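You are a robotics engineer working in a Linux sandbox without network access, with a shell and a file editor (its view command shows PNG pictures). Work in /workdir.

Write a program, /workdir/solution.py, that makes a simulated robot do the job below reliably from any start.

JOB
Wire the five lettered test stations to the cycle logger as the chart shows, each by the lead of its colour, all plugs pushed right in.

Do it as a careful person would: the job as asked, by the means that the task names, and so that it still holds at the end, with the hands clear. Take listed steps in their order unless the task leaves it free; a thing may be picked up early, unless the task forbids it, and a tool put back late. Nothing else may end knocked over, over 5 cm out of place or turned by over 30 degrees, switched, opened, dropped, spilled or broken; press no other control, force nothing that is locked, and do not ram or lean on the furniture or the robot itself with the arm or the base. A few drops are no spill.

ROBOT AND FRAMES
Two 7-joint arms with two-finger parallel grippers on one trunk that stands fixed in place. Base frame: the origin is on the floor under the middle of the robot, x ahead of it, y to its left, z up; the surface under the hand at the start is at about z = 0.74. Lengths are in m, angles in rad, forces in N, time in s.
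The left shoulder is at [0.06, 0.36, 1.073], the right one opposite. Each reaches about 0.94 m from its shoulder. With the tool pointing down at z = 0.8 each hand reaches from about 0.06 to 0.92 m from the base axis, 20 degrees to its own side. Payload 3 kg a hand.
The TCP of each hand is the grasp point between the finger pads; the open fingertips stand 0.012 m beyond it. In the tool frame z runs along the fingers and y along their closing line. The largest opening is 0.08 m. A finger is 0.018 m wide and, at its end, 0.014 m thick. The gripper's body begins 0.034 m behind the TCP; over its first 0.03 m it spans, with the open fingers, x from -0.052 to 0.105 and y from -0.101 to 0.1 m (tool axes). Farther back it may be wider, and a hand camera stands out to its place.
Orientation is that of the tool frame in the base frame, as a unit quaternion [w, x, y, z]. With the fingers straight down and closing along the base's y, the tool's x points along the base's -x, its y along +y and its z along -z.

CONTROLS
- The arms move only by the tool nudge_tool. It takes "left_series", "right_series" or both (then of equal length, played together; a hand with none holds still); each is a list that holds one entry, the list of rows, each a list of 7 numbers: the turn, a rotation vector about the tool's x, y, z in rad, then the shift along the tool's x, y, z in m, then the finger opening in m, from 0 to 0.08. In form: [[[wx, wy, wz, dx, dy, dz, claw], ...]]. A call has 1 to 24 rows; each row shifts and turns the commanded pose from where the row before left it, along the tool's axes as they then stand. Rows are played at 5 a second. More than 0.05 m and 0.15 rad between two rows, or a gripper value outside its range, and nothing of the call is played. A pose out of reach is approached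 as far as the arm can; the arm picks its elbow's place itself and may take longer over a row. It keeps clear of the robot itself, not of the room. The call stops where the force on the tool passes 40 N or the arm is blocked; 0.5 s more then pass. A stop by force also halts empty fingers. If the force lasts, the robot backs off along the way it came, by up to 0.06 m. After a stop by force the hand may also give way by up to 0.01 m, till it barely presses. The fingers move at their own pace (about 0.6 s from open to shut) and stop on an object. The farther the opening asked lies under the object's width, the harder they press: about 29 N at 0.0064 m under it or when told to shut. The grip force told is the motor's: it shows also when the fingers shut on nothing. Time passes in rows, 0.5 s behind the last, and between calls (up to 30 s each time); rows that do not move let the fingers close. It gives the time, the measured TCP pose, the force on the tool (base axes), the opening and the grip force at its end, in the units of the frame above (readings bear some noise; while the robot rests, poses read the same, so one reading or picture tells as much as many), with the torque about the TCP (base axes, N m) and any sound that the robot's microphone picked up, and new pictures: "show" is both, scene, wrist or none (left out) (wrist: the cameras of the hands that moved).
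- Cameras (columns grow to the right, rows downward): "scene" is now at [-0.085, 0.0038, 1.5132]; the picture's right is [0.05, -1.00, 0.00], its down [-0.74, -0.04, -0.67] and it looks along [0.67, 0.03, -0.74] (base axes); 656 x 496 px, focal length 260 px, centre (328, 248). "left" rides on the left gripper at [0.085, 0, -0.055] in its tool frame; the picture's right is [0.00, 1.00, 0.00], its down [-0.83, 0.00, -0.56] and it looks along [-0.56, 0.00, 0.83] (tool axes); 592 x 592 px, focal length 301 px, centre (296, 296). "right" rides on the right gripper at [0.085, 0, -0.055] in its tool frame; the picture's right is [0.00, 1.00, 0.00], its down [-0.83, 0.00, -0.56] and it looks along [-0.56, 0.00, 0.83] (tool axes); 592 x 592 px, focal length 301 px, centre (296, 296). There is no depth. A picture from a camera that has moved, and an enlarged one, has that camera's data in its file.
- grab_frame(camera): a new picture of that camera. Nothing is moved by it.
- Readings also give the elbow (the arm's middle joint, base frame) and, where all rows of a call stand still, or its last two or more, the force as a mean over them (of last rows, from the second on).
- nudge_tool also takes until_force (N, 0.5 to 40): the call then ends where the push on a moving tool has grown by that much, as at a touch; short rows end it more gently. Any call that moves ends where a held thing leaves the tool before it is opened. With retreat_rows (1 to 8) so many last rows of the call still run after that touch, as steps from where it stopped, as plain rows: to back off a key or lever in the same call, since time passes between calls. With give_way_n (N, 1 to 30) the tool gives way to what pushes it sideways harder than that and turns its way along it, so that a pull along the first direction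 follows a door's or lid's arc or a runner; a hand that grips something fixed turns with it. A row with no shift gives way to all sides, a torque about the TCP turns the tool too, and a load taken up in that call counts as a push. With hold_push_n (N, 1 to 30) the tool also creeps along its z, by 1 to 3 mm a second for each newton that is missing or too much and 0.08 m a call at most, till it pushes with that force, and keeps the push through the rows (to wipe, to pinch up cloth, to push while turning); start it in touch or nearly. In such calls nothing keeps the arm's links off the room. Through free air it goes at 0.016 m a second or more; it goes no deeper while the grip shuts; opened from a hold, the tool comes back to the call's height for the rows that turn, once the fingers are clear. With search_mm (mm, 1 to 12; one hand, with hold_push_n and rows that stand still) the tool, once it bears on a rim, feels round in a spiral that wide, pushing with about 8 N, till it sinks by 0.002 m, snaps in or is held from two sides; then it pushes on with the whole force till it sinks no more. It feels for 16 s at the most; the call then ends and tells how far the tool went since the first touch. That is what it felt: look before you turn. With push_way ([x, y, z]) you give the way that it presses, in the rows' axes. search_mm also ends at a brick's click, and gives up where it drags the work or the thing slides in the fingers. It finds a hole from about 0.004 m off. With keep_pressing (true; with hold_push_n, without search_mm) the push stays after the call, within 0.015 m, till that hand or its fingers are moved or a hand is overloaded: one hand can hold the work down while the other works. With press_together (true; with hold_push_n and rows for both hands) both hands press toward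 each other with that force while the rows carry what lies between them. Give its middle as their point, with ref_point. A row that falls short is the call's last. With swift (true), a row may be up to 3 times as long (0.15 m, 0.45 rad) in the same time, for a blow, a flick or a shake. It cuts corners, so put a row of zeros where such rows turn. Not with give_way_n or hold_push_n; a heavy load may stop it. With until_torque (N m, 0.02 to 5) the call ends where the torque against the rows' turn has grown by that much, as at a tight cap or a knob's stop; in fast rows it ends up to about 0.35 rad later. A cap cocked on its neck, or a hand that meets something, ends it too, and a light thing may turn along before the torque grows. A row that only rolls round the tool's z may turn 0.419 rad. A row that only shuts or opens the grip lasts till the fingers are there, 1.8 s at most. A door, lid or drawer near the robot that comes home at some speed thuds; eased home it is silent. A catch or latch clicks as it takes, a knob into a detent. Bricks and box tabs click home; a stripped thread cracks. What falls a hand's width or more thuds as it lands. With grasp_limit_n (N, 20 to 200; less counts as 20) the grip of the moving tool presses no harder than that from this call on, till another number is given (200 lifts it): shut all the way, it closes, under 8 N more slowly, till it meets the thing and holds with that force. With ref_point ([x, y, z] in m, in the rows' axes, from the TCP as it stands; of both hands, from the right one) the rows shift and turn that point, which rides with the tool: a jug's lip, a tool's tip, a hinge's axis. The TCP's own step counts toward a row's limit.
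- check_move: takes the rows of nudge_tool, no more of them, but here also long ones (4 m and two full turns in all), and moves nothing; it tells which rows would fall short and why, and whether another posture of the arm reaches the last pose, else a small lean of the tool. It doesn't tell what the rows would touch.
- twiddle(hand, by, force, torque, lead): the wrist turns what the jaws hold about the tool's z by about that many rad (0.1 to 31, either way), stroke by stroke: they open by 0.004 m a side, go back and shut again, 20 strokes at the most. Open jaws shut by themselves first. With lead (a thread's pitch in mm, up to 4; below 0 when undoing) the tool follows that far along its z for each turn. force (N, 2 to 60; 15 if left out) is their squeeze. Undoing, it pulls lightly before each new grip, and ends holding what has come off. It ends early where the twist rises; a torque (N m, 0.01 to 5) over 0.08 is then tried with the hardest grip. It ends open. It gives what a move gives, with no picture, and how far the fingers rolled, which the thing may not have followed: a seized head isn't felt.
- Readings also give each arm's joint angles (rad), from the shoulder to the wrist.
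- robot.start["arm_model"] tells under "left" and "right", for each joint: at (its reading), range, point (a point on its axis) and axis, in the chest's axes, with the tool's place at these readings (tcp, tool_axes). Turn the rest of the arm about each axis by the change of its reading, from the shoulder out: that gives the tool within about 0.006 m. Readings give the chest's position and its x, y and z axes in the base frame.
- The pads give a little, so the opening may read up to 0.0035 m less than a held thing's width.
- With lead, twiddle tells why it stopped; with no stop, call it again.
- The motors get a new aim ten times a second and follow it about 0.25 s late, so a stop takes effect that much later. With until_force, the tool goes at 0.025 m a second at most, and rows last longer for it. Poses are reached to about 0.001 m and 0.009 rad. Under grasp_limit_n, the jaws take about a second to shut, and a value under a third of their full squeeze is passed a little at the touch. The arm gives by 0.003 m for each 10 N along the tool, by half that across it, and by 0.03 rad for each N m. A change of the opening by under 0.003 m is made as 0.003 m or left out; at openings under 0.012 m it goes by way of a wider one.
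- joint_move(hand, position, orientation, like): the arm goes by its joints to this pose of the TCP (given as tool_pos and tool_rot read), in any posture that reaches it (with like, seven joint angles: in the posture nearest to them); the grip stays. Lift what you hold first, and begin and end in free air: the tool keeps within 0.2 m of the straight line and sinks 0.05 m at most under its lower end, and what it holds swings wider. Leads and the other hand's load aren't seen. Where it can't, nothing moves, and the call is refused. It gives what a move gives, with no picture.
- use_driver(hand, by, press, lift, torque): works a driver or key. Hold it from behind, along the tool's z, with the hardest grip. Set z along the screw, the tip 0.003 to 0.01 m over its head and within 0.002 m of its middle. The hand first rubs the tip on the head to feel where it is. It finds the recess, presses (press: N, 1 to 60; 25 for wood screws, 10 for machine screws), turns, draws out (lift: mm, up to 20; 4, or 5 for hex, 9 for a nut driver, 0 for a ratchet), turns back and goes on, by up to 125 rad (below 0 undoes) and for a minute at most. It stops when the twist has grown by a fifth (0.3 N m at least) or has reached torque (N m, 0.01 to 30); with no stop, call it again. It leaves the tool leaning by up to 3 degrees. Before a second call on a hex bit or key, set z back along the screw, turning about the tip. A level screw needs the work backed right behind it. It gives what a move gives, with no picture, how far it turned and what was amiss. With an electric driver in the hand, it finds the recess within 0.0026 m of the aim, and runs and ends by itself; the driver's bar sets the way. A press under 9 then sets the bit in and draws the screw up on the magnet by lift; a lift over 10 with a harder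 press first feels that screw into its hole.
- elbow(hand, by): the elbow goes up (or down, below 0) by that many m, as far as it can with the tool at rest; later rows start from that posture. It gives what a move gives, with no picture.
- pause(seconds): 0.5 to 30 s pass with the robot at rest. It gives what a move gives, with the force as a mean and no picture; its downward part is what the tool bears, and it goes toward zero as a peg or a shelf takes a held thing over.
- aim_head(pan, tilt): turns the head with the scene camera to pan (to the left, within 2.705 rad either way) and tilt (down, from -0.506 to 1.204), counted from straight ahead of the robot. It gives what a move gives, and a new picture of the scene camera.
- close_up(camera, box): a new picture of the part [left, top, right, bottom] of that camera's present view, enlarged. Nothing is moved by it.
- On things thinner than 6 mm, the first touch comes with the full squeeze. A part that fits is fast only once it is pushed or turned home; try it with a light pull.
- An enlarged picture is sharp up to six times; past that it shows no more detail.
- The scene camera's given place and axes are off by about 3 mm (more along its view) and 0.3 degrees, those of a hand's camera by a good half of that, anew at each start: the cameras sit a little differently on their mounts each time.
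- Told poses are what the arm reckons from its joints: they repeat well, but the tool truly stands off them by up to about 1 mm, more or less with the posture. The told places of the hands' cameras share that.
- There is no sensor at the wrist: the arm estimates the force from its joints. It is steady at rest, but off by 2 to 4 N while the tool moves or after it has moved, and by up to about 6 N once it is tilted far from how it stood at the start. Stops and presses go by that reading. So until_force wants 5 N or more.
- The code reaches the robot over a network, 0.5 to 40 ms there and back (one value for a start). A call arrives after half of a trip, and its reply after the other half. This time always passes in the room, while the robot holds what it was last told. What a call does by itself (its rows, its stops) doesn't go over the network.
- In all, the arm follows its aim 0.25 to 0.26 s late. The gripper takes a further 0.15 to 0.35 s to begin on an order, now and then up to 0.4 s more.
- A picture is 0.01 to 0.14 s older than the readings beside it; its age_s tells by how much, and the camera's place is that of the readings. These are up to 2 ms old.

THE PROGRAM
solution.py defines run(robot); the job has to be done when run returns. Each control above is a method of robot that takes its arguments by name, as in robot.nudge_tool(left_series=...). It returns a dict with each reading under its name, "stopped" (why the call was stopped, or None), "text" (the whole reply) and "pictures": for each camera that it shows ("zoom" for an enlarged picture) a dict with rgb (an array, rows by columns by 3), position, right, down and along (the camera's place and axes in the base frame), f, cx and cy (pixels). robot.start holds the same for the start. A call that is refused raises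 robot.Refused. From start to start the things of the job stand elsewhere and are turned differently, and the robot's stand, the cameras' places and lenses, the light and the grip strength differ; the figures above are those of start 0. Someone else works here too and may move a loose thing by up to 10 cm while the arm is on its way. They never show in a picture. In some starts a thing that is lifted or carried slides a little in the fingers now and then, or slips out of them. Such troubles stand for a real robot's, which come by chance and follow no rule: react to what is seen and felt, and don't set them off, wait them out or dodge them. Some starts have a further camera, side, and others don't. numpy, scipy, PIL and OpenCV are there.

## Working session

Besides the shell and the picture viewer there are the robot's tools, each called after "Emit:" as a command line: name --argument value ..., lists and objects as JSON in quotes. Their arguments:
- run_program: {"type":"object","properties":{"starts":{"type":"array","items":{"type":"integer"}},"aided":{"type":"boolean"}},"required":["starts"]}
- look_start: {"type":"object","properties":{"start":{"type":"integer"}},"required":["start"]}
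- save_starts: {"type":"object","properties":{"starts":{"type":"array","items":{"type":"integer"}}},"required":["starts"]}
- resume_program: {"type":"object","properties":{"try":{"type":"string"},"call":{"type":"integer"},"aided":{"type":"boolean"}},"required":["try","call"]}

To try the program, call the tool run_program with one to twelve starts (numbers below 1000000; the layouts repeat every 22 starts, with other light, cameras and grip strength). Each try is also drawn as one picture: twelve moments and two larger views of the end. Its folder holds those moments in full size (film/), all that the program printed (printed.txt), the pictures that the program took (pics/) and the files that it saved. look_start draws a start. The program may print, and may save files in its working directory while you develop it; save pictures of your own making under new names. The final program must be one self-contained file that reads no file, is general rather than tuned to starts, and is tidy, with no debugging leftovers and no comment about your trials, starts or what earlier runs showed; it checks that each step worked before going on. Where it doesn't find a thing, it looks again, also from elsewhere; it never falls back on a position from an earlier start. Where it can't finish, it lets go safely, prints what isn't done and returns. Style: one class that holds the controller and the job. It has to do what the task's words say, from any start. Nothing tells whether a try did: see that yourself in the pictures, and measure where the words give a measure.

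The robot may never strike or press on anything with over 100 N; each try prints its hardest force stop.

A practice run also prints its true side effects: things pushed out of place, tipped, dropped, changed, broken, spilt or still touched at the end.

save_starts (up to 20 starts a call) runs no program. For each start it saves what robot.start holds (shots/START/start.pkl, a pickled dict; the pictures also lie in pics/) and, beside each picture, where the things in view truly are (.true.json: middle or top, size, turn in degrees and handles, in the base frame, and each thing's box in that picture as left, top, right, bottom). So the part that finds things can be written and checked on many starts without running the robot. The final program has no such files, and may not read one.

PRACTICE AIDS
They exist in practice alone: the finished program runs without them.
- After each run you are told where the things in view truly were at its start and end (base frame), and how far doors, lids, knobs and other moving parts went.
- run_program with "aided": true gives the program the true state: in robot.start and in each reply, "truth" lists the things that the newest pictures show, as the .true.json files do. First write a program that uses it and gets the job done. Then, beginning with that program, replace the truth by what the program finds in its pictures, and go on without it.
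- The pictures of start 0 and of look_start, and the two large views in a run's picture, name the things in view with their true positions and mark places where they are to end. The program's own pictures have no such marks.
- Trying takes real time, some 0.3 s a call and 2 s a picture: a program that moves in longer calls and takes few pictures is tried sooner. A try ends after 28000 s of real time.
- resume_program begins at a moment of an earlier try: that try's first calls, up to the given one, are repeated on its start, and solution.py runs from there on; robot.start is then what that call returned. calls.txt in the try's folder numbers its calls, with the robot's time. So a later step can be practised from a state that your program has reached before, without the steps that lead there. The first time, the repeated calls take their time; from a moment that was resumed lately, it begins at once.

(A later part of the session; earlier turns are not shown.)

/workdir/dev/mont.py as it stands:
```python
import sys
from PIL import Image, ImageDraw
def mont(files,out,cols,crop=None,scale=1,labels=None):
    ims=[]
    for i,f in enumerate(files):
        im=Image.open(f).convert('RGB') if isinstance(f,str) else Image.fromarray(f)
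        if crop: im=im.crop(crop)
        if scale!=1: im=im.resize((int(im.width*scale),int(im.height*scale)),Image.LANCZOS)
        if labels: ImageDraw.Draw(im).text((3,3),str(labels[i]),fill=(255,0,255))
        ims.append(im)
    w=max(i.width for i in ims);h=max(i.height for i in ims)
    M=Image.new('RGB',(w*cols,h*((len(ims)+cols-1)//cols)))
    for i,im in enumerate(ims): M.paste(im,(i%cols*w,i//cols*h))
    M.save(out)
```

```bash
cd /workdir/dev && cat p2_plugs.py && cat p2b_plan.py
```

```text
# ---------------------------------------------------------------- plugs

def prism():
    """The plug's body: ends of its edges, the two faces at each, face normals and distances."""
    angles = np.arange(8) * np.pi / 4
    rim = np.stack([np.zeros(8), np.cos(angles - np.pi / 8), np.sin(angles - np.pi / 8)], -1)
    rim *= PLUG_RADIUS / np.cos(np.pi / 8)
    rear, front = rim - [HALF_BODY, 0, 0], rim + [HALF_BODY, 0, 0]
    side = np.arange(8)
    starts = np.concatenate([rear, rear, front])
    ends = np.concatenate([front, np.roll(rear, -1, 0), np.roll(front, -1, 0)])
    faces = np.stack([np.tile(side, 3), np.concatenate([(side - 1) % 8, np.full(8, 8), np.full(8, 9)])], -1)
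    normals = np.concatenate([np.stack([np.zeros(8), np.cos(angles), np.sin(angles)], -1), [[-1, 0, 0], [1, 0, 0]]])
    return starts, ends, faces, normals, np.array([PLUG_RADIUS] * 8 + [HALF_BODY] * 2)


EDGE_STARTS, EDGE_ENDS, EDGE_FACES, FACE_NORMALS, FACE_DISTANCES = prism()


def plug_edges(picture, centres, axes, count):
    """For many poses of a plug: edge pixels, inward normals, lengths, faces in view at each edge."""
    to_base = axes.transpose(0, 2, 1)
    pixels, normal, length = edge_samples(picture, centres[:, None] + EDGE_STARTS @ to_base,
                                          centres[:, None] + EDGE_ENDS @ to_base, count)
    inward = project(picture, centres)[:, None, None] - pixels[:, :, :1]
    normal = normal * np.sign((normal * inward).sum(-1, keepdims=True))
    eye = ((picture["position"] - centres)[:, None] @ axes)[:, 0]
    return pixels, normal, length, (eye @ FACE_NORMALS.T > FACE_DISTANCES)[:, EDGE_FACES].sum(-1)


def outline_match(picture, match, centres, axes, reach):
    """How well the outlines of plugs at these poses fit a colour map, up to 1."""
    pixels, normal, length, faces = plug_edges(picture, centres, axes, 4)
    weight = length * (faces == 1)
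    return (step_across(match, pixels, normal, reach).mean(-1) * weight).sum(1) / weight.sum(1)


def box_corners(low, high):
    return np.array(list(itertools.product(*zip(low, high))))


def paint(mask, picture, corners):
    """Mark the pixels that the convex solid with these corners covers."""
    points = np.concatenate([corners, *(np.linspace(a, b, 9) for a, b in itertools.combinations(corners, 2))])
    points = points[(points - picture["position"]) @ picture["along"] > 0.01]
    if len(points) > 2:
        hull = cv2.convexHull(np.clip(project(picture, points), -3e4, 3e4).astype(np.int32))
        cv2.fillConvexPoly(mask, hull, 1.0)


def lead_maps(picture, hidden):
    """A map for each lead colour, blank where the bench is hidden."""
    rgb = smooth(picture, 0.6)
    value = rgb.max(-1)
    middle = at_height(picture, np.array(value.shape[::-1]) * [0.5, 0.35], TABLE_Z)
    size = int(np.clip(0.04 * pixels_per_metre(picture, middle), 15, 160))
    ground = cv2.morphologyEx(cv2.GaussianBlur(value, (0, 0), 1.5), cv2.MORPH_OPEN, np.ones((size, size), np.uint8))
    level = np.maximum(ground, np.percentile(value, 35)) + 0.05
    return {colour: colour_map(rgb, colour, level) * (1 - hidden) for colour in COLOURS}


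def fit_lying_plug(picture, match, seed):
    """Pose of a plug that lies near the seed, with how surely it is one."""
    def poses(trials):
        centres = np.column_stack([trials[:, :2], np.full(len(trials), seed[2])])
        return centres, Rotation.from_euler("z", trials[:, 2]).as_matrix()

    def score(trials, reach):
        return outline_match(picture, match, *poses(trials), reach)

    scale = pixels_per_metre(picture, seed)
    coarse = np.array([(*(seed + shift * heading(yaw))[:2], yaw) for yaw in np.arange(18) * np.pi / 18
                       for shift in (-0.01, -0.005, 0, 0.005, 0.01)])
    guess = coarse[score(coarse, 0.005 * scale).argmax()]
    best, _ = maximise(score, guess, (0.003, 0.003, 0.15), (0.004 * scale, 0.0006 * scale + 1), 9, 120)
    quality = score(best[None], 0.0015 * scale + 1)[0]
    centre = np.array([*best[:2], seed[2]])
    brightness = smooth(picture, 0.5).max(-1)
    body = np.median(sample(brightness, project(picture, centre + EDGE_STARTS / 3)))
    cues = []
    for yaw in (best[2], best[2] + np.pi):
        back, across = -heading(yaw), heading(yaw + np.pi / 2)
        boot = grid(centre + 0.002 * UP, back, across, np.linspace(0.019, 0.025, 4), [-0.001, 0.001])
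        cord = grid(centre, back, across, np.linspace(0.033, 0.043, 6), np.linspace(-0.007, 0.007, 9))
        dark = 1 - ramp(np.median(sample(brightness, project(picture, boot))) / (body + 0.01), 0.2, 0.65)
        cues.append((dark, sample(match, project(picture, cord)).max(1).mean()))
    flip = int(sum(cues[1]) > sum(cues[0]))
    return {"centre": centre, "yaw": wrap(best[2] + flip * np.pi), "quality": quality,
            "boot": cues[flip][0], "cord": cues[flip][1]}


def find_plugs(picture, match):
    """The plugs that lie on the bench in one colour's map, the surest first."""
    origin, step = np.array([0.38, -0.75, TABLE_Z + PLUG_RADIUS]), 0.001
    points = grid(origin, np.array([step, 0, 0]), np.array([0, step, 0]), np.arange(600), np.arange(1500))
    top_view = sample(match, project(picture, points))
    top_view[np.linalg.norm(points - picture["position"], axis=-1) > 3 * (picture["position"][2] - TABLE_Z)] = 0
    thick = cv2.morphologyEx((top_view > 0.5).astype(np.uint8), cv2.MORPH_OPEN, disc(9))
    plugs = []
    for part in sorted(blobs(thick, 90), key=len, reverse=True)[:14]:
        seed = origin + step * np.array([*part.mean(0)[::-1], 0])
        if len(part) < 2600:
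            plugs.append(fit_lying_plug(picture, match, seed))
    kept = []
    for plug in sorted(plugs, key=lambda p: -p["quality"]):
        real = plug["quality"] > 0.45 and plug["boot"] + plug["cord"] > 0.7
        if real and all(np.linalg.norm(plug["centre"] - other["centre"]) > 0.012 for other in kept):
            kept.append(plug)
    return kept


def fit_held_plug(picture, colour, centre, axes):
    """Pose of the plug in the fingers, from a guess; with the share of its edges that were seen."""
    rgb = smooth(picture, 0.9)
    shade = np.log(rgb + 0.06)
    light, match = shade.max(-1), colour_map(rgb, colour, 0.12)
    arc = np.linspace(-1.9, 1.9, 9)
    collar = np.stack([np.full(9, -HALF_BODY), BOOT_RADIUS * np.sin(arc), BOOT_RADIUS * np.cos(arc)], -1)
    spread = np.array([0.003, 0.0004, 0.0015, 0.2, 0.06, 0.015])

    def poses(trials):
        """Shift, then roll, pitch and yaw; also the frames without their roll."""
        upright = axes @ Rotation.from_euler("YZ", trials[:, 4:]).as_matrix()
        return centre + trials[:, :3] @ axes.T, upright @ Rotation.from_euler("X", trials[:, 3]).as_matrix(), upright

    def cues(trials, reach):
        centres, frames, upright = poses(trials)
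        pixels, normal, length, faces = plug_edges(picture, centres, frames, 5)
        weight = np.sqrt(length) * (faces > 0)
        weight[:, :8] *= 0.4
        edges = np.tanh(np.abs(step_across(shade, pixels, normal, reach).mean(2)).max(-1) / 0.25)
        rim = centres[:, None] + collar @ upright.transpose(0, 2, 1)
        pixels, normal, _ = edge_samples(picture, rim[:, 1:], rim[:, :-1], 2)
        boot = np.tanh(np.abs(step_across(light, pixels, normal, reach + 2).mean((1, 2))))
        return edges, weight / weight.sum(1, keepdims=True), boot

    def score(trials, reach):
        edges, weight, boot = cues(trials, reach)
        outline = outline_match(picture, match, *poses(trials)[:2], reach)
        return (edges * weight).sum(1) + 0.5 * boot + 0.4 * outline - 0.001 * ((trials / spread) ** 2).sum(1)

    scale = pixels_per_metre(picture, centre)
    rough, _ = maximise(score, np.zeros(6), spread * [1.5, 1, 1.5, 1, 1.5, 1], (0.003 * scale, 0.0007 * scale), 8, 900)
    fits = [maximise(score, np.array([*rough[:3], roll, *rough[4:]]), spread * [0.6, 0.5, 0.4, 0.4, 0.6, 1],
                     (0.0007 * scale, 2.0), 16, 300) for roll in (0.0, 0.26, -0.26)]
    best = max(fits, key=lambda fit: fit[1])[0][None]
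    edges, weight, boot = cues(best, 2.0)
    centres, frames, upright = poses(best)
    return centres[0], upright[0], float(((edges > 0.15) * weight).sum() * ramp(boot[0], 0.1, 0.3))


# ---------------------------------------------------------------- order of work
# A place is the (x, y, yaw) of a plug seen from above; a lead is a pair of places.

CORD_LINKS = 18
BENDING = np.linalg.inv(2 * np.eye(CORD_LINKS) - np.eye(CORD_LINKS, k=1) - np.eye(CORD_LINKS, k=-1))


@functools.lru_cache(maxsize=50000)
def lead_line(lead):
    """The line from pin to pin that a lead takes when its cord bends as little as it can."""
    left, right = sorted(lead, key=lambda place: -place[1])
    start, end = (complex(x, y) - (HALF_BODY + BOOT_LENGTH) * np.exp(1j * yaw) for x, y, yaw in (left, right))
    link = max(CORD_LENGTH, 1.1 * abs(end - start)) / CORD_LINKS
    angles = even = np.linspace(left[2] + np.pi, right[2] + 2 * np.pi, CORD_LINKS + 2)[1:-1]
    for _ in range(12):
        slope = link * np.array([-np.sin(angles), np.cos(angles)])
        miss = end - start - link * np.exp(1j * angles).sum()
        pull = np.linalg.solve(slope @ BENDING @ slope.T, [miss.real, miss.imag] + slope @ (angles - even))
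        angles = angles + np.clip(0.7 * (even + BENDING @ slope.T @ pull - angles), -0.4, 0.4)
    body = np.linspace(0.0, 0.058, 5)
    return np.concatenate([start + body[::-1] * np.exp(1j * left[2]), start + link * np.cumsum(np.exp(1j * angles)),
                           end + body[1:] * np.exp(1j * right[2])])


@functools.lru_cache(maxsize=200000)
def crowding(place, lead):
    """How much a lead is in the way of the fingers at a place, 0 to 1."""
    line = lead_line(lead)
    if place in lead:
        line = line[12:] if place[1] == max(lead[0][1], lead[1][1]) else line[:-12]
    return float(ramp(-np.abs(line - complex(*place[:2])).min(), -0.05, -0.022))


@functools.lru_cache(maxsize=200000)
def encloses(lead, place):
    """Whether a place lies inside the bow that a lead makes with the rig."""
    line = lead_line(lead)
    line = np.concatenate([[line[0] + 1], line, [line[-1] + 1]]) - complex(*place[:2])
    return int(abs(np.angle(line / np.roll(line, 1)).sum()) > np.pi)


def plan_cost(moves, leads, seats):
    """The trouble to be expected from moves (colour, end, place), made one after the other."""
    leads, passes, cost = dict(leads), {}, 0.0
    filled = [place for lead in leads.values() for place in lead if place in seats]
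    for colour, end, goal in moves:
        start, mate = leads[colour][end], leads[colour][1 - end]
        cost += 4 * sum(crowding(start, lead) for lead in leads.values())
        cost += sum(seat[0] - start[0] < 0.042 and abs(seat[1] - start[1]) < 0.12 for seat in filled)
        span = math.dist(goal[:2], mate[:2])
        twisted = (start[1] > mate[1]) != (goal[1] > mate[1])
        if goal in seats and mate in seats:
            cost += twisted * (1.2 + 0.2 * (len(seats) - len(filled) - 1))
        else:
            cost += 8 * twisted + 60 * max(span - 0.27, 0) + (mate not in seats) * 120 * max(span - 0.12, 0) ** 2
        leads[colour] = (goal, mate) if end == 0 else (mate, goal)
        if goal in seats:
            filled.append(goal)
        else:
            cost += 1 + 4 * sum(crowding(goal, lead) for lead in leads.values())
        for other, lead in leads.items():
            if other != colour:
                over = (encloses(lead, goal) - encloses(lead, start)) * (1 - 2 * end)
                passes[colour, other] = passes.get((colour, other), 0) + over
        cost += 0.3 * math.dist(start[:2], goal[:2])
    # Two leads that have each been taken over the other are hooked together.
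    return cost + 1.5 * sum(bool(count and passes.get(pair[::-1])) for pair, count in passes.items())


def plan_moves(leads, seats, dread):
    """The order of moves, with plugs first laid aside where that helps, that keeps finished
    cords off the loose plugs and the leads out of one another. seats gives each colour's two
    places in the rig; dread gives for (colour, end) the cost of beginning with that plug."""
    random = np.random.default_rng(0)
    all_seats = {seat for pair in seats.values() for seat in pair}
    loose = [(colour, end) for colour, lead in leads.items() for end in (0, 1) if lead[end] not in all_seats]

    def moves_of(genes):
        """A plug's genes: when it is plugged in, when and where it is laid aside, to which seat it goes."""
        moves = []
        for (colour, end), (time, early, left, back, _) in zip(loose, genes):
            free = [seat for seat in seats[colour] if seat not in leads[colour]]
            seat = free[0] if len(free) == 1 else free[(genes[loose.index((colour, 0))][4] > 0.5) != end]
            moves.append((time, colour, end, seat))
            if early > 0.7:
                aside = (seat[0] - 0.065 - 0.03 * (back > 0.6), leads[colour][end][1] + 0.015 * round(24 * left - 12), seat[2])
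                moves.append((time * (early - 0.7) / 0.3, colour, end, aside))
        return [move[1:] for move in sorted(moves)]

    def cost_of(genes):
        moves = moves_of(genes.tolist())
        return plan_cost(moves, leads, all_seats) + dread.get(moves[0][:2], 0)

    results = []
    for _ in range(4):
        genes = random.random((len(loose), 5)) * [1, 0.7, 1, 1, 1]
        cost = cost_of(genes)
        for heat in np.geomspace(1.2, 0.03, 500 * len(loose)):
            trial = genes.copy()
            for plug in random.integers(len(loose), size=random.integers(1, 3)):
                trial[plug] = np.where(random.random(5) < 0.35, random.random(5), trial[plug])
            trial_cost = cost_of(trial)
            if trial_cost < cost + heat * random.exponential():
                genes, cost = trial, trial_cost
        results.append((cost, moves_of(genes.tolist())))
    return min(results)
```

```bash
cd /workdir/dev && cat p3_job.py && cat p9_dev.py
```

```text
# ---------------------------------------------------------------- hand shape

def finger_boxes(gap):
    """Boxes (low, high) round the fingers, in the tool frame."""
    half = gap / 2
    one = [((-0.0095, half, -0.007), (0.0095, half + 0.015, 0.012)),
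           ((-0.012, half + 0.006, -0.036), (0.012, half + 0.028, -0.007))]
    return one + [((a[0], -b[1], a[2]), (b[0], -a[1], b[2])) for a, b in one]


BODY_BOXES = [((-0.018, -0.101, -0.06), (0.018, 0.101, -0.036)),
              ((-0.03, -0.101, -0.125), (0.03, 0.101, -0.06)),
              ((-0.051, -0.021, -0.09), (-0.029, 0.021, -0.043)),
              ((0.074, -0.016, -0.087), (0.109, 0.016, -0.046)),
              ((-0.044, -0.044, -0.22), (0.044, 0.044, -0.10))]


def box_points(boxes):
    """Points that fill the boxes about a centimetre apart."""
    return np.concatenate([np.stack(np.meshgrid(*(np.linspace(a, b, 2 + int((b - a) / 0.012))
                                                  for a, b in zip(low, high))), -1).reshape(-1, 3)
                           for low, high in boxes])


BODY_POINTS = box_points(BODY_BOXES)


# ---------------------------------------------------------------- the robot and its job

class Wiring:
    """Drives the two arms and does the wiring job."""

    def __init__(self, robot):
        self.robot = robot
        self.state = robot.start
        self.aim = {hand: self.pose(hand) for hand in HANDS}
        self.opening = dict.fromkeys(HANDS, 0.0)
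        self.views = dict(robot.start["pictures"])
        self.mount = {}
        for hand in HANDS:
            tcp, axes = self.pose(hand)
            self.mount[hand] = ((self.views[hand]["position"] - tcp) @ axes, camera_axes(self.views[hand]) @ axes)
        self.lens_offset = {hand: np.zeros(3) for hand in HANDS}
        self.sockets = None     # the ten sockets from left to right
        self.yaw = 0.0          # the way in which plugs go in
        self.wanted = {}        # socket number -> lead colour
        self.plugged = set()    # numbers of the sockets that have their plug

    # ------------------------------------------------------------ motion

    def pose(self, hand):
        w, x, y, z = self.state[f"{hand}_tool_rot"]
        return np.array(self.state[f"{hand}_tool_pos"]), Rotation.from_quat([x, y, z, w]).as_matrix()

    def force(self, hand):
        return np.array(self.state[f"{hand}_wrist_force"])

    def gap(self, hand):
        return self.state[f"{hand}_finger_gap"]

    def play(self, hand, rows, **options):
        """Play rows of (turn, shift) with the present opening; True if nothing stopped them."""
        rows = [[*map(float, row), self.opening[hand]] for row in rows]
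        self.state = self.robot.nudge_tool(**{f"{hand}_series": [rows]}, **options)
        if self.state["stopped"]:
            self.aim[hand] = self.pose(hand)
        return not self.state["stopped"]

    def move(self, hand, position, axes=None, step=0.035, settle=0, **options):
        """Go straight to a pose; True if nothing stopped the hand."""
        start, start_axes = self.aim[hand]
        axes = start_axes if axes is None else axes
        shift, spin = position - start, Rotation.from_matrix(start_axes.T @ axes).as_rotvec()
        count = int(max(np.linalg.norm(shift) / step, np.linalg.norm(spin) / 0.13)) + 1
        frames = start_axes @ Rotation.from_rotvec(np.outer(np.arange(count) / count, spin)).as_matrix()
        rows = [[*spin / count, *shift @ frame / count] for frame in frames] + [np.zeros(6)] * settle
        self.aim[hand] = (np.array(position), axes)
        return all(self.play(hand, rows[k:k + 24], **options) for k in range(0, len(rows), 24))

    def shift(self, hand, by, **options):
        return self.move(hand, self.aim[hand][0] + by, **options)

    def grip(self, hand, opening):
        self.opening[hand] = opening
        self.play(hand, [np.zeros(6)])

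    def rise(self, hand, z, **options):
        height = self.aim[hand][0][2]
        return height > z - 0.002 or self.shift(hand, (z - height) * UP, **options)

    def go_home(self, hand):
        """Take an empty hand up and aside, out of the head camera's view of the bench."""
        for _ in range(3):
            if np.linalg.norm(self.pose(hand)[0] - HOME[hand]) < 0.003:
                break
            self.rise(hand, TABLE_Z + 0.19)
            self.move(hand, HOME[hand], tool_frame(0, 0), step=0.045)
            self.aim[hand] = self.pose(hand)

    # ------------------------------------------------------------ cameras

    def view(self, camera):
        """Where a camera stands now and what lens it has, without a new picture."""
        if camera == "scene":
            return self.views[camera]
        (tcp, axes), (place, turned) = self.pose(camera), self.mount[camera]
        right, down, along = turned @ axes.T
        return {**self.views[camera], "position": tcp + axes @ place, "right": right, "down": down, "along": along}

    def look(self, camera, points=None):
        """A new picture, enlarged round the points if there are any. That of a hand
        camera has its true place and also gives the tool's pose."""
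        if points is None:
            picture = dict(self.robot.grab_frame(camera=camera)["pictures"][camera])
        else:
            view = self.view(camera)
            size = np.array(view["rgb"].shape[1::-1])
            pixels = np.clip(project(view, points), 0, size)
            half = size / 2 * np.clip((np.ptp(pixels, axis=0) / size).max(), 1 / 6, 1)
            middle = np.clip((pixels.min(0) + pixels.max(0)) / 2, half, size - half)
            box = [int(v) for v in (*middle - half, *middle + half)]
            picture = dict(self.robot.close_up(camera=camera, box=box)["pictures"]["zoom"])
        for key in ("position", "right", "down", "along"):
            picture[key] = np.array(picture[key], float)
        if camera != "scene":
            place, turned = self.mount[camera]
            axes = Rotation.from_matrix(camera_axes(picture).T @ turned).as_matrix()
            picture["tool"] = (picture["position"] - axes @ place, axes)
            picture["position"] += axes @ self.lens_offset[camera]
        return picture

    def aim_head(self, pan, tilt):
        self.state = self.robot.aim_head(pan=pan, tilt=tilt)
        self.views["scene"] = self.state["pictures"]["scene"]

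    def calibrate(self, hand):
        """Find where the hand's camera truly sits, by the shut pads."""
        self.grip(hand, 0.0)
        for attempt in range(3):
            self.move(hand, HOME[hand], tool_frame(0.4 * attempt, 0), settle=2)
            tcp, axes = self.pose(hand)
            picture = self.look(hand, tcp + box_corners((0.009, -0.019, -0.012), (0.009, 0.019, 0.016)) @ axes.T)
            offset, quality = fit_camera_offset(picture, *picture["tool"])
            if quality > 0.3:
                self.lens_offset[hand] = offset
                break
        self.move(hand, HOME[hand], tool_frame(0, 0))

    # ------------------------------------------------------------ the rig and the chart

    def rig_point(self, socket, ahead=0.0, left=0.0, up=0.0):
        return self.sockets[socket] + turn(self.yaw) @ [ahead, left, up]

    def rig_boxes(self):
        """Boxes (low, high) round the rig and its plugs, in the rig's axes."""
        row = self.sockets @ turn(self.yaw)
        face, left, right = row[:, 0].mean(), row[0, 1] + 0.034, row[-1, 1] - 0.034
        boxes = [((face, right, 0), (face + BOX_DEPTH, left, TABLE_Z + BOX_HEIGHT)),
                 ((face + KNOB_SETBACK, right, 0), (face + BOX_DEPTH, left, TABLE_Z + KNOB_HEIGHT))]
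        reach = np.array([2 * HALF_BODY + BOOT_LENGTH, PLUG_RADIUS, PLUG_RADIUS])
        return np.array(boxes + [(row[k] - reach, row[k] + reach * [0, 1, 1]) for k in self.plugged])

    def clearance(self, tcp, axes, gap):
        """How far the hand in this pose stays from the rig and its plugs."""
        points = (tcp + np.concatenate([BODY_POINTS, box_points(finger_boxes(gap))]) @ axes.T) @ turn(self.yaw)
        low, high = self.rig_boxes().transpose(1, 0, 2)[:, :, None]
        return np.maximum(low - points, points - high).max(-1).min()

    def find_rig(self):
        """Find the sockets. Gives the sign over each and whether it is a station's, or None."""
        halves = [self.look("scene", box_corners((0.65, 0.05 - 0.05 * side, TABLE_Z), (0.9, 0.05 + 0.52 * side, TABLE_Z)))
                  for side in (1, -1)]
        self.sockets = find_socket_row(halves)
        if self.sockets is None:
            return None
        across = self.sockets[0] - self.sockets[-1]
        self.yaw = np.arctan2(-across[0], across[1])
        labels = []
        for half in np.split(self.sockets, 2):
            picture = self.look("scene", np.concatenate([half + [0, 0.03, 0.05], half - [0, 0.03, 0.02]]))
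            labels += [read_label(picture, socket, self.yaw) for socket in half]
        return labels

    def find_chart(self):
        """The chart's rows, or None."""
        for reach in (0.4, 0.8):
            wide = self.look("scene", box_corners((1.0, -reach, TABLE_Z), (1.0, reach, TABLE_Z + 0.3))
                             + [0, self.sockets[:, 1].mean(), 0])
            bars = find_chart_bars(wide)
            if bars:
                ends = np.concatenate(list(bars.values()))
                margin = np.ptp(ends[:, 0]) * np.array([0.35, 0.4])
                rays = sight_lines(wide, [ends.min(0) - margin, ends.max(0) + margin])
                return read_chart(self.look("scene", wide["position"] + rays))
        return None

    def read_job(self):
        """Read from the chart and the labels which lead each socket takes."""
        for pan, tilt in HEAD_POSES:
            self.aim_head(pan, tilt)
            labels = self.find_rig()
            rows = labels and self.find_chart()
            if not rows:
                continue
            wanted = {}
            for on_station, column in ((True, 0), (False, 2)):
                numbers = [k for k, (_, is_station) in enumerate(labels) if is_station == on_station]
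                pairs = pair_signs([labels[k][0] for k in numbers], [row[column] for row in rows])
                if pairs is not None:
                    wanted.update({k: rows[row][1] for k, row in zip(numbers, pairs)})
            if len(wanted) == 10:
                self.wanted = wanted
                return True
        return False

    # ------------------------------------------------------------ finding plugs

    def hidden(self, picture):
        """The pixels in which the rig or a hand stands before the bench."""
        mask = np.zeros(picture["rgb"].shape[:2], np.float32)
        for low, high in self.rig_boxes():
            paint(mask, picture, box_corners(np.maximum(low - 0.003, [-9, -9, TABLE_Z]), high) @ turn(self.yaw).T)
        for hand in HANDS:
            tcp, axes = self.pose(hand)
            own = np.linalg.norm(picture["position"] - tcp) < 0.15
            for box in finger_boxes(self.gap(hand)) + BODY_BOXES[:1 if own else None]:
                paint(mask, picture, tcp + box_corners(*box) @ axes.T)
        return mask

    def open_sockets(self, colour):
        return [k for k in sorted(self.wanted) if self.wanted[k] == colour and k not in self.plugged]

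    def spot_plugs(self, picture, colours):
        maps = lead_maps(picture, self.hidden(picture))
        return [{**plug, "colour": colour} for colour in colours for plug in find_plugs(picture, maps[colour])]

    def survey(self):
        """The loose plugs that the head camera sees on the bench."""
        colours = [colour for colour in COLOURS if self.open_sockets(colour)]
        middle, plugs = self.sockets.mean(0), []
        for side in (1, -1):
            corners = box_corners((0.47, middle[1] - 0.04 * side, TABLE_Z), (middle[0] + 0.08, 0.62 * side, TABLE_Z))
            plugs += self.spot_plugs(self.look("scene", corners), colours)
        kept = []
        for plug in sorted(plugs, key=lambda p: -p["quality"] - 0.3 * (p["boot"] + p["cord"])):
            same = [other for other in kept if other["colour"] == plug["colour"]]
            new = all(np.linalg.norm(plug["centre"] - other["centre"]) > 0.012 for other in same)
            if new and len(same) < len(self.open_sockets(plug["colour"])):
                kept.append(plug)
        return kept

    # ------------------------------------------------------------ taking a plug

    def choose_grasp(self, plug):
        """Tool pose and opening with which to take a plug, or None if the rig is in the way."""
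        best = None
        for slant, back, tilt in itertools.product(np.radians([0, 10, -10, 20, -20, 30, -30]), (0.005, 0.008),
                                                   (TILT, TILT + 0.1)):
            tcp = np.array([*(plug["centre"] - back * heading(plug["yaw"]))[:2], GRASP_Z])
            axes = tool_frame(plug["yaw"] + slant, tilt)
            opening = JAW_OPEN + 0.022 * abs(np.tan(slant))
            room = self.clearance(tcp, axes, opening)
            cost = abs(slant) + 40 * (back - 0.005) + 2 * (tilt - TILT) + 60 * max(0.012 - room, 0)
            if room > 0.002 and (best is None or cost < best[0]):
                best = (cost, tcp, axes, opening)
        return best and best[1:]

    def pick(self, hand, plug):
        """Take a plug from the bench. Gives its pose in the tool frame, or None."""
        grasp = self.choose_grasp(plug)
        if grasp is None:
            return None
        self.opening[hand] = grasp[2]
        for _ in range(4):
            tcp, axes, _ = grasp
            self.move(hand, np.array([*tcp[:2], CARRY_Z]), axes, step=0.045, settle=1)
            picture = self.look(hand, plug["centre"] + box_corners((-0.07, -0.07, 0), (0.06, 0.07, 0)))
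            seen = self.spot_plugs(picture, [plug["colour"]])
            if not seen:
                return None
            found = min(seen, key=lambda p: np.linalg.norm(p["centre"] - plug["centre"]))
            moved, plug = np.linalg.norm(found["centre"] - plug["centre"]), found
            grasp = self.choose_grasp(plug)
            if grasp is None:
                return None
            if moved < 0.02:
                break
        tcp, axes, self.opening[hand] = grasp
        self.move(hand, np.array([*tcp[:2], CARRY_Z]), axes)
        self.move(hand, tcp + 0.05 * UP, step=0.02)
        self.move(hand, tcp, step=0.005, until_force=8)
        if self.pose(hand)[0][2] > GRASP_Z + 0.003:
            return None
        self.grip(hand, 0.0)
        if not self.holds_plug(hand):
            return None
        tcp, axes = self.pose(hand)
        lying = turn(np.arctan2(-axes[1, 0], -axes[0, 0]))
        return (plug["centre"] - tcp) @ axes * [1, 0, 1], axes.T @ lying

    def holds_plug(self, hand):
        return 0.0115 < self.gap(hand) < 0.0145

    # ------------------------------------------------------------ plugging in

    def tool_for(self, held, tip):
        """Tool pose that puts the held plug's tip at this point, in line with the sockets."""
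        centre, frame = held
        pitch = np.arctan2(frame[2, 0], -frame[0, 0])
        axes = tool_frame(self.yaw, np.clip(pitch, TILT - 0.04, TILT + 0.2))
        return tip - axes @ (centre + frame[:, 0] * (HALF_BODY + PIN_LENGTH)), axes

    def tip(self, hand, held):
        (tcp, axes), (centre, frame) = self.pose(hand), held
        return tcp + axes @ (centre + frame[:, 0] * (HALF_BODY + PIN_LENGTH))

    def line_up(self, hand, held, socket):
        """Before the socket, measure the held plug and the ring. Gives both, or None."""
        ring = self.sockets[socket]
        for _ in range(4):
            self.move(hand, *self.tool_for(held, ring - 0.024 * heading(self.yaw) - 0.003 * UP), step=0.01, settle=2)
            tcp, axes = self.pose(hand)
            corners = box_corners((-0.028, -0.014, -0.012), (0.016, 0.014, 0.014))
            picture = self.look(hand, [*tcp + (held[0] + corners @ held[1].T) @ axes.T, ring + 0.018 * UP])
            tcp, axes = picture["tool"]
            centre, frame, plug_seen = fit_held_plug(picture, self.wanted[socket], tcp + axes @ held[0], axes @ held[1])
            mask = np.zeros(picture["rgb"].shape[:2], np.float32)
            paint(mask, picture, centre + 1.05 * np.concatenate([EDGE_STARTS, EDGE_ENDS]) @ frame.T)
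            for box in finger_boxes(self.gap(hand)):
                paint(mask, picture, tcp + box_corners(*box) @ axes.T)
            found, ring_seen = fit_ring(picture, ring, self.yaw, (0.004, 0.004, 0.003), mask)
            self.note("line", picture, mask, centre, frame, plug_seen, found, ring_seen)
            if plug_seen > 0.7:
                held = ((centre - tcp) @ axes, axes.T @ frame)
            if ring_seen > 0.6:
                ring = found
            target = self.tool_for(held, ring - 0.024 * heading(self.yaw) - 0.003 * UP)[0]
            if plug_seen > 0.7 and ring_seen > 0.6 and np.linalg.norm(target - tcp) < 0.004:
                self.sockets += 0.6 * (ring - self.sockets[socket])
                return held, ring
        return None

    def insert(self, hand, held, ring):
        """Find the hole and push the plug home. True if it snapped in and went all the way."""
        ahead = heading(self.yaw)
        self.aim[hand] = self.pose(hand)
        self.move(hand, *self.tool_for(held, ring - 0.004 * ahead), step=0.005, settle=2)
        rest = self.force(hand)
        self.note("before", (self.tip(hand, held) - ring) * 1000)
        self.shift(hand, 0.011 * ahead, step=0.001, settle=1, until_force=9)
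        self.note("touch", (self.tip(hand, held) - ring) * 1000, self.force(hand) - rest)
        snapped = "snap" in self.state["text"]
        if (self.tip(hand, held) - ring) @ ahead < 0.003:
            self.play(hand, [np.zeros(6)] * 4, hold_push_n=8, search_mm=4,
                      push_way=list(map(float, ahead @ self.pose(hand)[1])))
            self.aim[hand] = self.pose(hand)
            self.note("search", (self.tip(hand, held) - ring) * 1000, self.force(hand) - rest)
            snapped |= "snap" in self.state["text"]
            if (self.tip(hand, held) - ring) @ ahead < 0.003:
                return False
        for _ in range(14):
            before = self.pose(hand)[0]
            self.shift(hand, 0.002 * ahead, settle=2)
            snapped |= "snap" in self.state["text"]
            push, advance = (rest - self.force(hand)) @ ahead, (self.pose(hand)[0] - before) @ ahead
            depth = (self.tip(hand, held) - ring) @ ahead
            self.note("push", round(depth * 1000, 1), round(push, 1), snapped)
            if push > 31 or depth > PIN_LENGTH + 0.005 or (snapped and push > 15 and advance < 0.0006):
                break
        self.move(hand, self.pose(hand)[0])
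        return snapped

    def plug_in(self, hand, plug, socket):
        """Bring one plug from the bench into its socket."""
        held = self.pick(hand, plug)
        self.note("held", held)
        if held is None:
            self.grip(hand, JAW_OPEN)
            return False
        front, axes = self.tool_for(held, self.rig_point(socket, -0.03))
        carried = (self.rise(hand, CARRY_Z, step=0.015)
                   and self.move(hand, np.array([*front[:2], CARRY_Z]), axes, step=0.015)
                   and self.move(hand, front, step=0.01))
        lined = carried and self.holds_plug(hand) and self.line_up(hand, held, socket)
        done = bool(lined) and self.insert(hand, *lined)
        if done:
            self.plugged.add(socket)
        elif self.holds_plug(hand):
            self.shift(hand, -0.06 * heading(self.yaw), step=0.01)
            self.move(hand, np.array([*self.aim[hand][0][:2], GRASP_Z]), until_force=8)
        self.grip(hand, JAW_OPEN)
        self.rise(hand, CARRY_Z, step=0.015)
        return done

    # ------------------------------------------------------------ the job

    def next_move(self, plugs):
        """The plug to take next and the socket for it."""
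        options = [(np.linalg.norm(plug["centre"] - self.rig_point(socket, -0.1)), k, socket)
                   for k, plug in enumerate(plugs) for socket in self.open_sockets(plug["colour"])
                   if self.choose_grasp(plug)]
        good = []
        for cost, k, socket in options:
            mates = [p for p in plugs if p["colour"] == plugs[k]["colour"] and p is not plugs[k]]
            if mates:
                is_left = plugs[k]["centre"][1] > mates[0]["centre"][1]
                cost += 0.08 * (is_left != (socket == self.open_sockets(plugs[k]["colour"])[0]))
                cost += 1.0 * (np.sign(self.sockets[socket][1] - mates[0]["centre"][1]) != (1 if is_left else -1))
            good.append((cost, k, socket))
        if not good:
            return None
        _, k, socket = min(good)
        return plugs[k], socket

    def do_job(self):
        for hand in HANDS:
            self.go_home(hand)
            self.calibrate(hand)
        if not self.read_job():
            print("Not done: the sockets and the chart could not be read.")
            return
        self.note("job", self.wanted, self.sockets[4], self.yaw, self.lens_offset)
        for _ in range(14):
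            if len(self.plugged) == 10:
                break
            plugs = self.survey()
            choice = self.next_move(plugs)
            self.note("survey", plugs, choice)
            if choice is None:
                break
            plug, socket = choice
            hand = min(HANDS, key=lambda h: max(np.linalg.norm(point - SHOULDER[h])
                                                for point in (plug["centre"], self.sockets[socket])))
            done = self.plug_in(hand, plug, socket)
            self.note("result", hand, plug["colour"], socket, done)
            self.go_home(hand)


def run(robot):
    Wiring(robot).do_job()


# ---- development only
import time as _time
np.set_printoptions(precision=4, suppress=True, linewidth=220)
_log = open("log.txt", "w")
_calls = [0]
_truth = []


def _w(*a):
    print(f"[{_calls[0]}]", *a, file=_log, flush=True)


class _Spy:
    def __init__(self, robot):
        self._r = robot
        self.start = robot.start
        self.Refused = robot.Refused

    def __getattr__(self, name):
        f = getattr(self._r, name)

        def g(**kw):
            _calls[0] += 1
            r = f(**kw)
            if r.get("truth"):
                _truth[:] = r["truth"]
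            if name not in ("close_up", "grab_frame"):
                extra = [l for l in r["text"].split("\n") if l and not l.startswith(("left", "right", "chest", "head", "clock", "truth", "picture"))]
                if r.get("stopped") or extra:
                    _w("  ..", name, r.get("stopped"), str(extra)[:260])
            return r
        return g


def _p(p):
    return f"{p['colour']}({p['centre'][0]:.3f},{p['centre'][1]:.3f},{np.degrees(p['yaw']):.0f}|{p['quality']:.2f},{p['boot']:.1f},{p['cord']:.1f})"


def _note(self, tag, *a):
    if tag == "line":
        c, mask, ce, ax, ps, r, rs = a
        tcp, R = c["tool"]
        _w(tag, "rel", np.round((ce - tcp) * 1000, 1), "rot", np.round(np.degrees(Rotation.from_matrix(ax).as_rotvec()), 1), round(ps, 2), "ring", r, round(rs, 2))
        im = c["rgb"].copy()
        for s, e in zip(EDGE_STARTS, EDGE_ENDS):
            p = project(c, ce + np.array([s, e]) @ ax.T)
            cv2.line(im, tuple((p[0] * 16).astype(int)), tuple((p[1] * 16).astype(int)), (0, 255, 255), 1, cv2.LINE_AA, 4)
        an = np.linspace(0, 6.3, 40)
        for rad in RING_RADII:
            for p in project(c, r + rad * np.stack([0 * an, np.cos(an), np.sin(an)], -1)):
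                cv2.circle(im, tuple(np.round(p).astype(int)), 1, (255, 0, 255), -1)
        cv2.imwrite(f"line_{_calls[0]:03d}.jpg", im[..., ::-1])
    elif tag == "survey":
        _w(tag, " ".join(_p(p) for p in a[0]), "=>", a[1] and (_p(a[1][0]), a[1][1]))
    elif tag == "held":
        _w(tag, a[0] and np.round(a[0][0] * 1000, 1), [(h, self.gap(h), self.state[h + "_finger_force"], self.pose(h)[0]) for h in HANDS if self.pose(h)[0][2] < 1])
    else:
        _w(tag, *a)
    if tag == "result":
        print(*a, self.state["clock"], end=" | ")


Wiring.note = _note
_run = run


def run(robot):
    t0 = _time.time()
    _run(_Spy(robot))
    print("real", round(_time.time() - t0), "cpu", round(_time.process_time()))
```

```bash
cd /workdir/dev && cat top.py show.py t_plan.py t_el.py && ls ../runs | tail -20 && ls ../runs/012_start1 && ls ../shots | head -50; nproc; free -g
```

```text
# top.py out-cols  run:idx,idx ...   (idx = number of the survey, -1 last)
import sys,glob,re
from geo import load,json
from mont import mont
exec(open('/workdir/dev/p0_head.py').read()+open('/workdir/dev/p1_vision.py').read())
def surveys(run):
    out=[];fs=sorted(glob.glob(f'/workdir/runs/{run}/pics/*_zoom.json'));prev=None
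    for f in fs:
        j=json.load(open(f));n=int(f.split('/')[-1][:3])
        if j['position'][2]>1.3:
            if prev and prev[0]==n-1: out.append((prev[1],f[:-5]));prev=None
            else: prev=(n,f[:-5])
        else: prev=None
    return out
def top(pair,y0=0.55,y1=-0.48,step=0.0016):
    pts=grid(np.array([0.82,y0,0.745]),np.array([-step,0,0]),np.array([0,-step,0]),np.arange(int(0.38/step)),np.arange(int((y0-y1)/step)))
    a,b=[sample(load(f)['rgb'],project(load(f),pts)) for f in pair]
    return np.where((a.sum(-1)>0)[...,None]&((pts[...,1:2]>0.05)|(b.sum(-1)==0)[...,None]),a,b)
if __name__=='__main__':
    ims=[];lab=[]
    for a in sys.argv[2:]:
        run,ids=a.split(':');S=surveys(run)
        for i in (range(3,len(S)) if ids=='all' else map(int,ids.split(','))):
            ims.append(top(S[i]));lab.append(f'{run} #{i} '+S[i][0].split('/')[-1])
    mont(ims,'/workdir/dev/m1.png',int(sys.argv[1]),labels=lab)
import sys,glob
from mont import *
# show.py run cols scale ids...
run=glob.glob(f'/workdir/runs/{sys.argv[1]}*')[0]
fs=[]
for i in sys.argv[4:]:
    fs+=sorted(glob.glob(f'{run}/pics/{int(i):03d}_*.png'))[:1] if i.isdigit() else sorted(glob.glob(f'{run}/{i}'))
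mont(fs,'/workdir/dev/m1.png',int(sys.argv[2]),scale=float(sys.argv[3]),labels=[f.split('/')[-1] for f in fs])
import json,time,sys
from mont import mont
exec(open('p0_head.py').read()+open('p1_vision.py').read()+open('p2_plugs.py').read()+open('p2b_plan.py').read())
Y0=[.115,-.035,.015,.065,.165,.065,.065,.065,.015,.065,.115,.065];F=[.77 if s in(2,6) else .72 for s in range(12)]
REL=[.225,.155,.08,.04,0,-.04,-.08,-.155,-.225,-.295];W=dict(yellow=(0,3),red=(1,5),white=(2,7),blue=(4,8),orange=(6,9))
def layout(s):
    T=json.load(open(f'../shots/{s}/pics/000_scene.true.json'))['things']
    leads={c:tuple(sorted([(t['centre'][0],t['centre'][1],float(np.radians(t['yaw']+90))) for t in T if t['name']==c+' plug'],key=lambda p:-p[1])) for c in W}
    seats={c:tuple((F[s]-.016,Y0[s]+REL[k],0.) for k in W[c]) for c in W}
    return leads,seats
def say(moves,seats,y0):
    N={seats[c][i]:'AB12345CDE'[W[c][i]] for c in W for i in (0,1)}
    return ' '.join(f"{c[0]}{'LR'[e]}>{N.get(g) or '(%.2f)'%(g[1]-y0)}" for c,e,g in moves)
if __name__=='__main__':
    for s in range(12):
        leads,seats=layout(s);t0=time.time()
        cost,moves=plan_moves(leads,seats,{})
        print(s,round(cost,2),say(moves,seats,Y0[s]),round(time.time()-t0,1))
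from top import *
import re
exec(open('p2b_plan.py').read())
REL=[.225,.155,.08,.04,0,-.04,-.08,-.155,-.225,-.295];W=dict(yellow=(0,3),red=(1,5),white=(2,7),blue=(4,8),orange=(6,9))
ims=[]
for run,y0,face,idx in [('012_start1',-.035,.72,6),('012_start10',.115,.72,7),('012_start3',.065,.72,13),('012_start9',.065,.72,7),('012_start4',.165,.72,2),('012_start5',.065,.72,5)]:
    L=open(f'../runs/{run}/log.txt').read().split('\n');n=0;done=set()
    for l in L:
        if '] result' in l and 'True' in l: done.add(int(l.split()[4]))
        if '] survey' in l:
            if n==idx: break
            n+=1
    P=re.findall(r'(\w+)\(([-\d.]+),([-\d.]+),([-\d]+)\|',l.split('=>')[0])
    im=top(surveys(run)[idx+3]).copy();c=load(surveys(run)[idx+3][0])
    for col in W:
        e=[(float(x),float(y),np.radians(float(a))) for k,x,y,a in P if k==col]+[(face-.016,y0+REL[k],0.) for k in W[col] if k in done]
        if len(e)==2:
            for p in lead_line(tuple(e)): cv2.circle(im,(int((0.55-p.imag)/.0016),int((0.82-p.real)/.0016)),1,(255,0,255),-1)
    ims.append(im)
mont(ims,'m1.png',3)
009_start3
009_start4
009_start5
009_start6
009_start7
009_start8
009_start9
010_start0
011_start0
012_start1
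012_start10
012_start11
012_start2
012_start3
012_start4
012_start5
012_start6
012_start7
012_start8
012_start9
calls.txt
film
film.png
line_030.jpg
line_056.jpg
line_083.jpg
line_110.jpg
line_137.jpg
line_163.jpg
line_190.jpg
log.txt
pics
printed.txt
solution.py
0
1
10
11
2
3
4
5
6
7
8
9
2
               total        used        free      shared  buff/cache   available
Mem:               3           0           3           0           0           3
Swap:              0           0           0
```

View /workdir/start0/pics/000_scene.png

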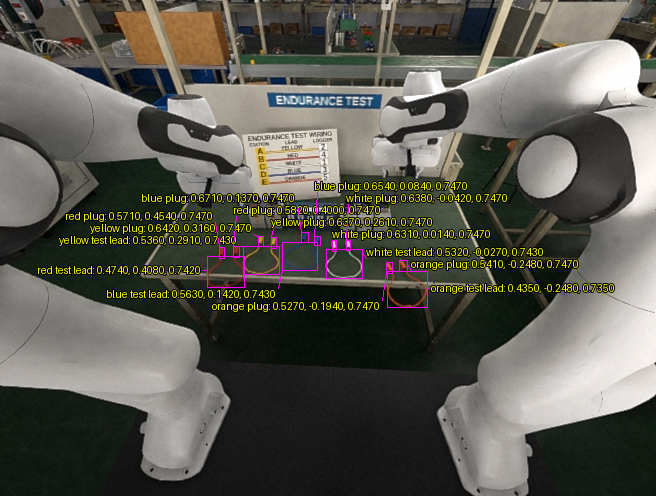

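```bash
cd /workdir/dev && python top.py 3 011_start0:3 $(for s in 1 2 3 4 5 6 7 8 9 10 11; do echo 012_start$s:3; done) && python t_plan.py 2>&1 | tail -14
```

```text
<string>:558: RuntimeWarning: divide by zero encountered in divide
<string>:558: RuntimeWarning: invalid value encountered in divide
0 5.91 wR>C bR>(-0.05) bL>3 bR>D wL>1 yL>A yR>2 oL>E rR>B rL>4 oR>5 2.4
1 6.8 bR>(-0.08) bL>3 wL>C yL>A yR>2 oL>E rR>B wR>1 bR>D oR>5 rL>4 2.3
2 4.54 yL>A bL>3 wL>(-0.12) yR>2 wR>C wL>1 bR>D rR>(0.12) rL>B oL>E rR>4 oR>5 2.4
3 7.47 yR>2 wL>C yL>A oL>E oR>(-0.42) bL>3 rR>B wR>1 bR>D oR>5 rL>4 2.5
4 7.34 bR>(-0.06) bL>3 wL>(-0.12) yL>A wR>C yR>2 rR>B wL>1 oL>E bR>D oR>5 rL>4 3.1
5 6.58 yR>2 oL>E yL>A wL>C bL>3 rR>B wR>1 bR>D rL>4 oR>5 2.5
6 8.46 wL>(-0.07) yL>A oL>(-0.27) wR>C bR>3 oR>E bL>D wL>1 yR>2 rR>B oL>5 rL>4 2.6
7 7.3 bL>3 yR>2 oL>E yL>A wL>C rR>B wR>1 bR>D rL>4 oR>5 2.6
8 11.05 yL>A wR>(-0.24) rR>B yR>2 wL>C oL>E wR>1 bR>D bL>3 rL>4 oR>5 2.6
9 8.96 bR>D wL>(-0.11) oL>E wR>C yR>2 yL>A bL>3 wL>1 rR>B oR>5 rL>4 2.7
10 12.26 bR>(-0.07) bL>3 yR>2 wL>1 rR>B wR>C oL>E bR>D yL>A oR>5 rL>4 2.9
11 8.58 bR>(-0.08) bL>3 yR>2 wL>C yL>A rR>B wR>1 oL>E bR>D oR>5 rL>4 2.9
```

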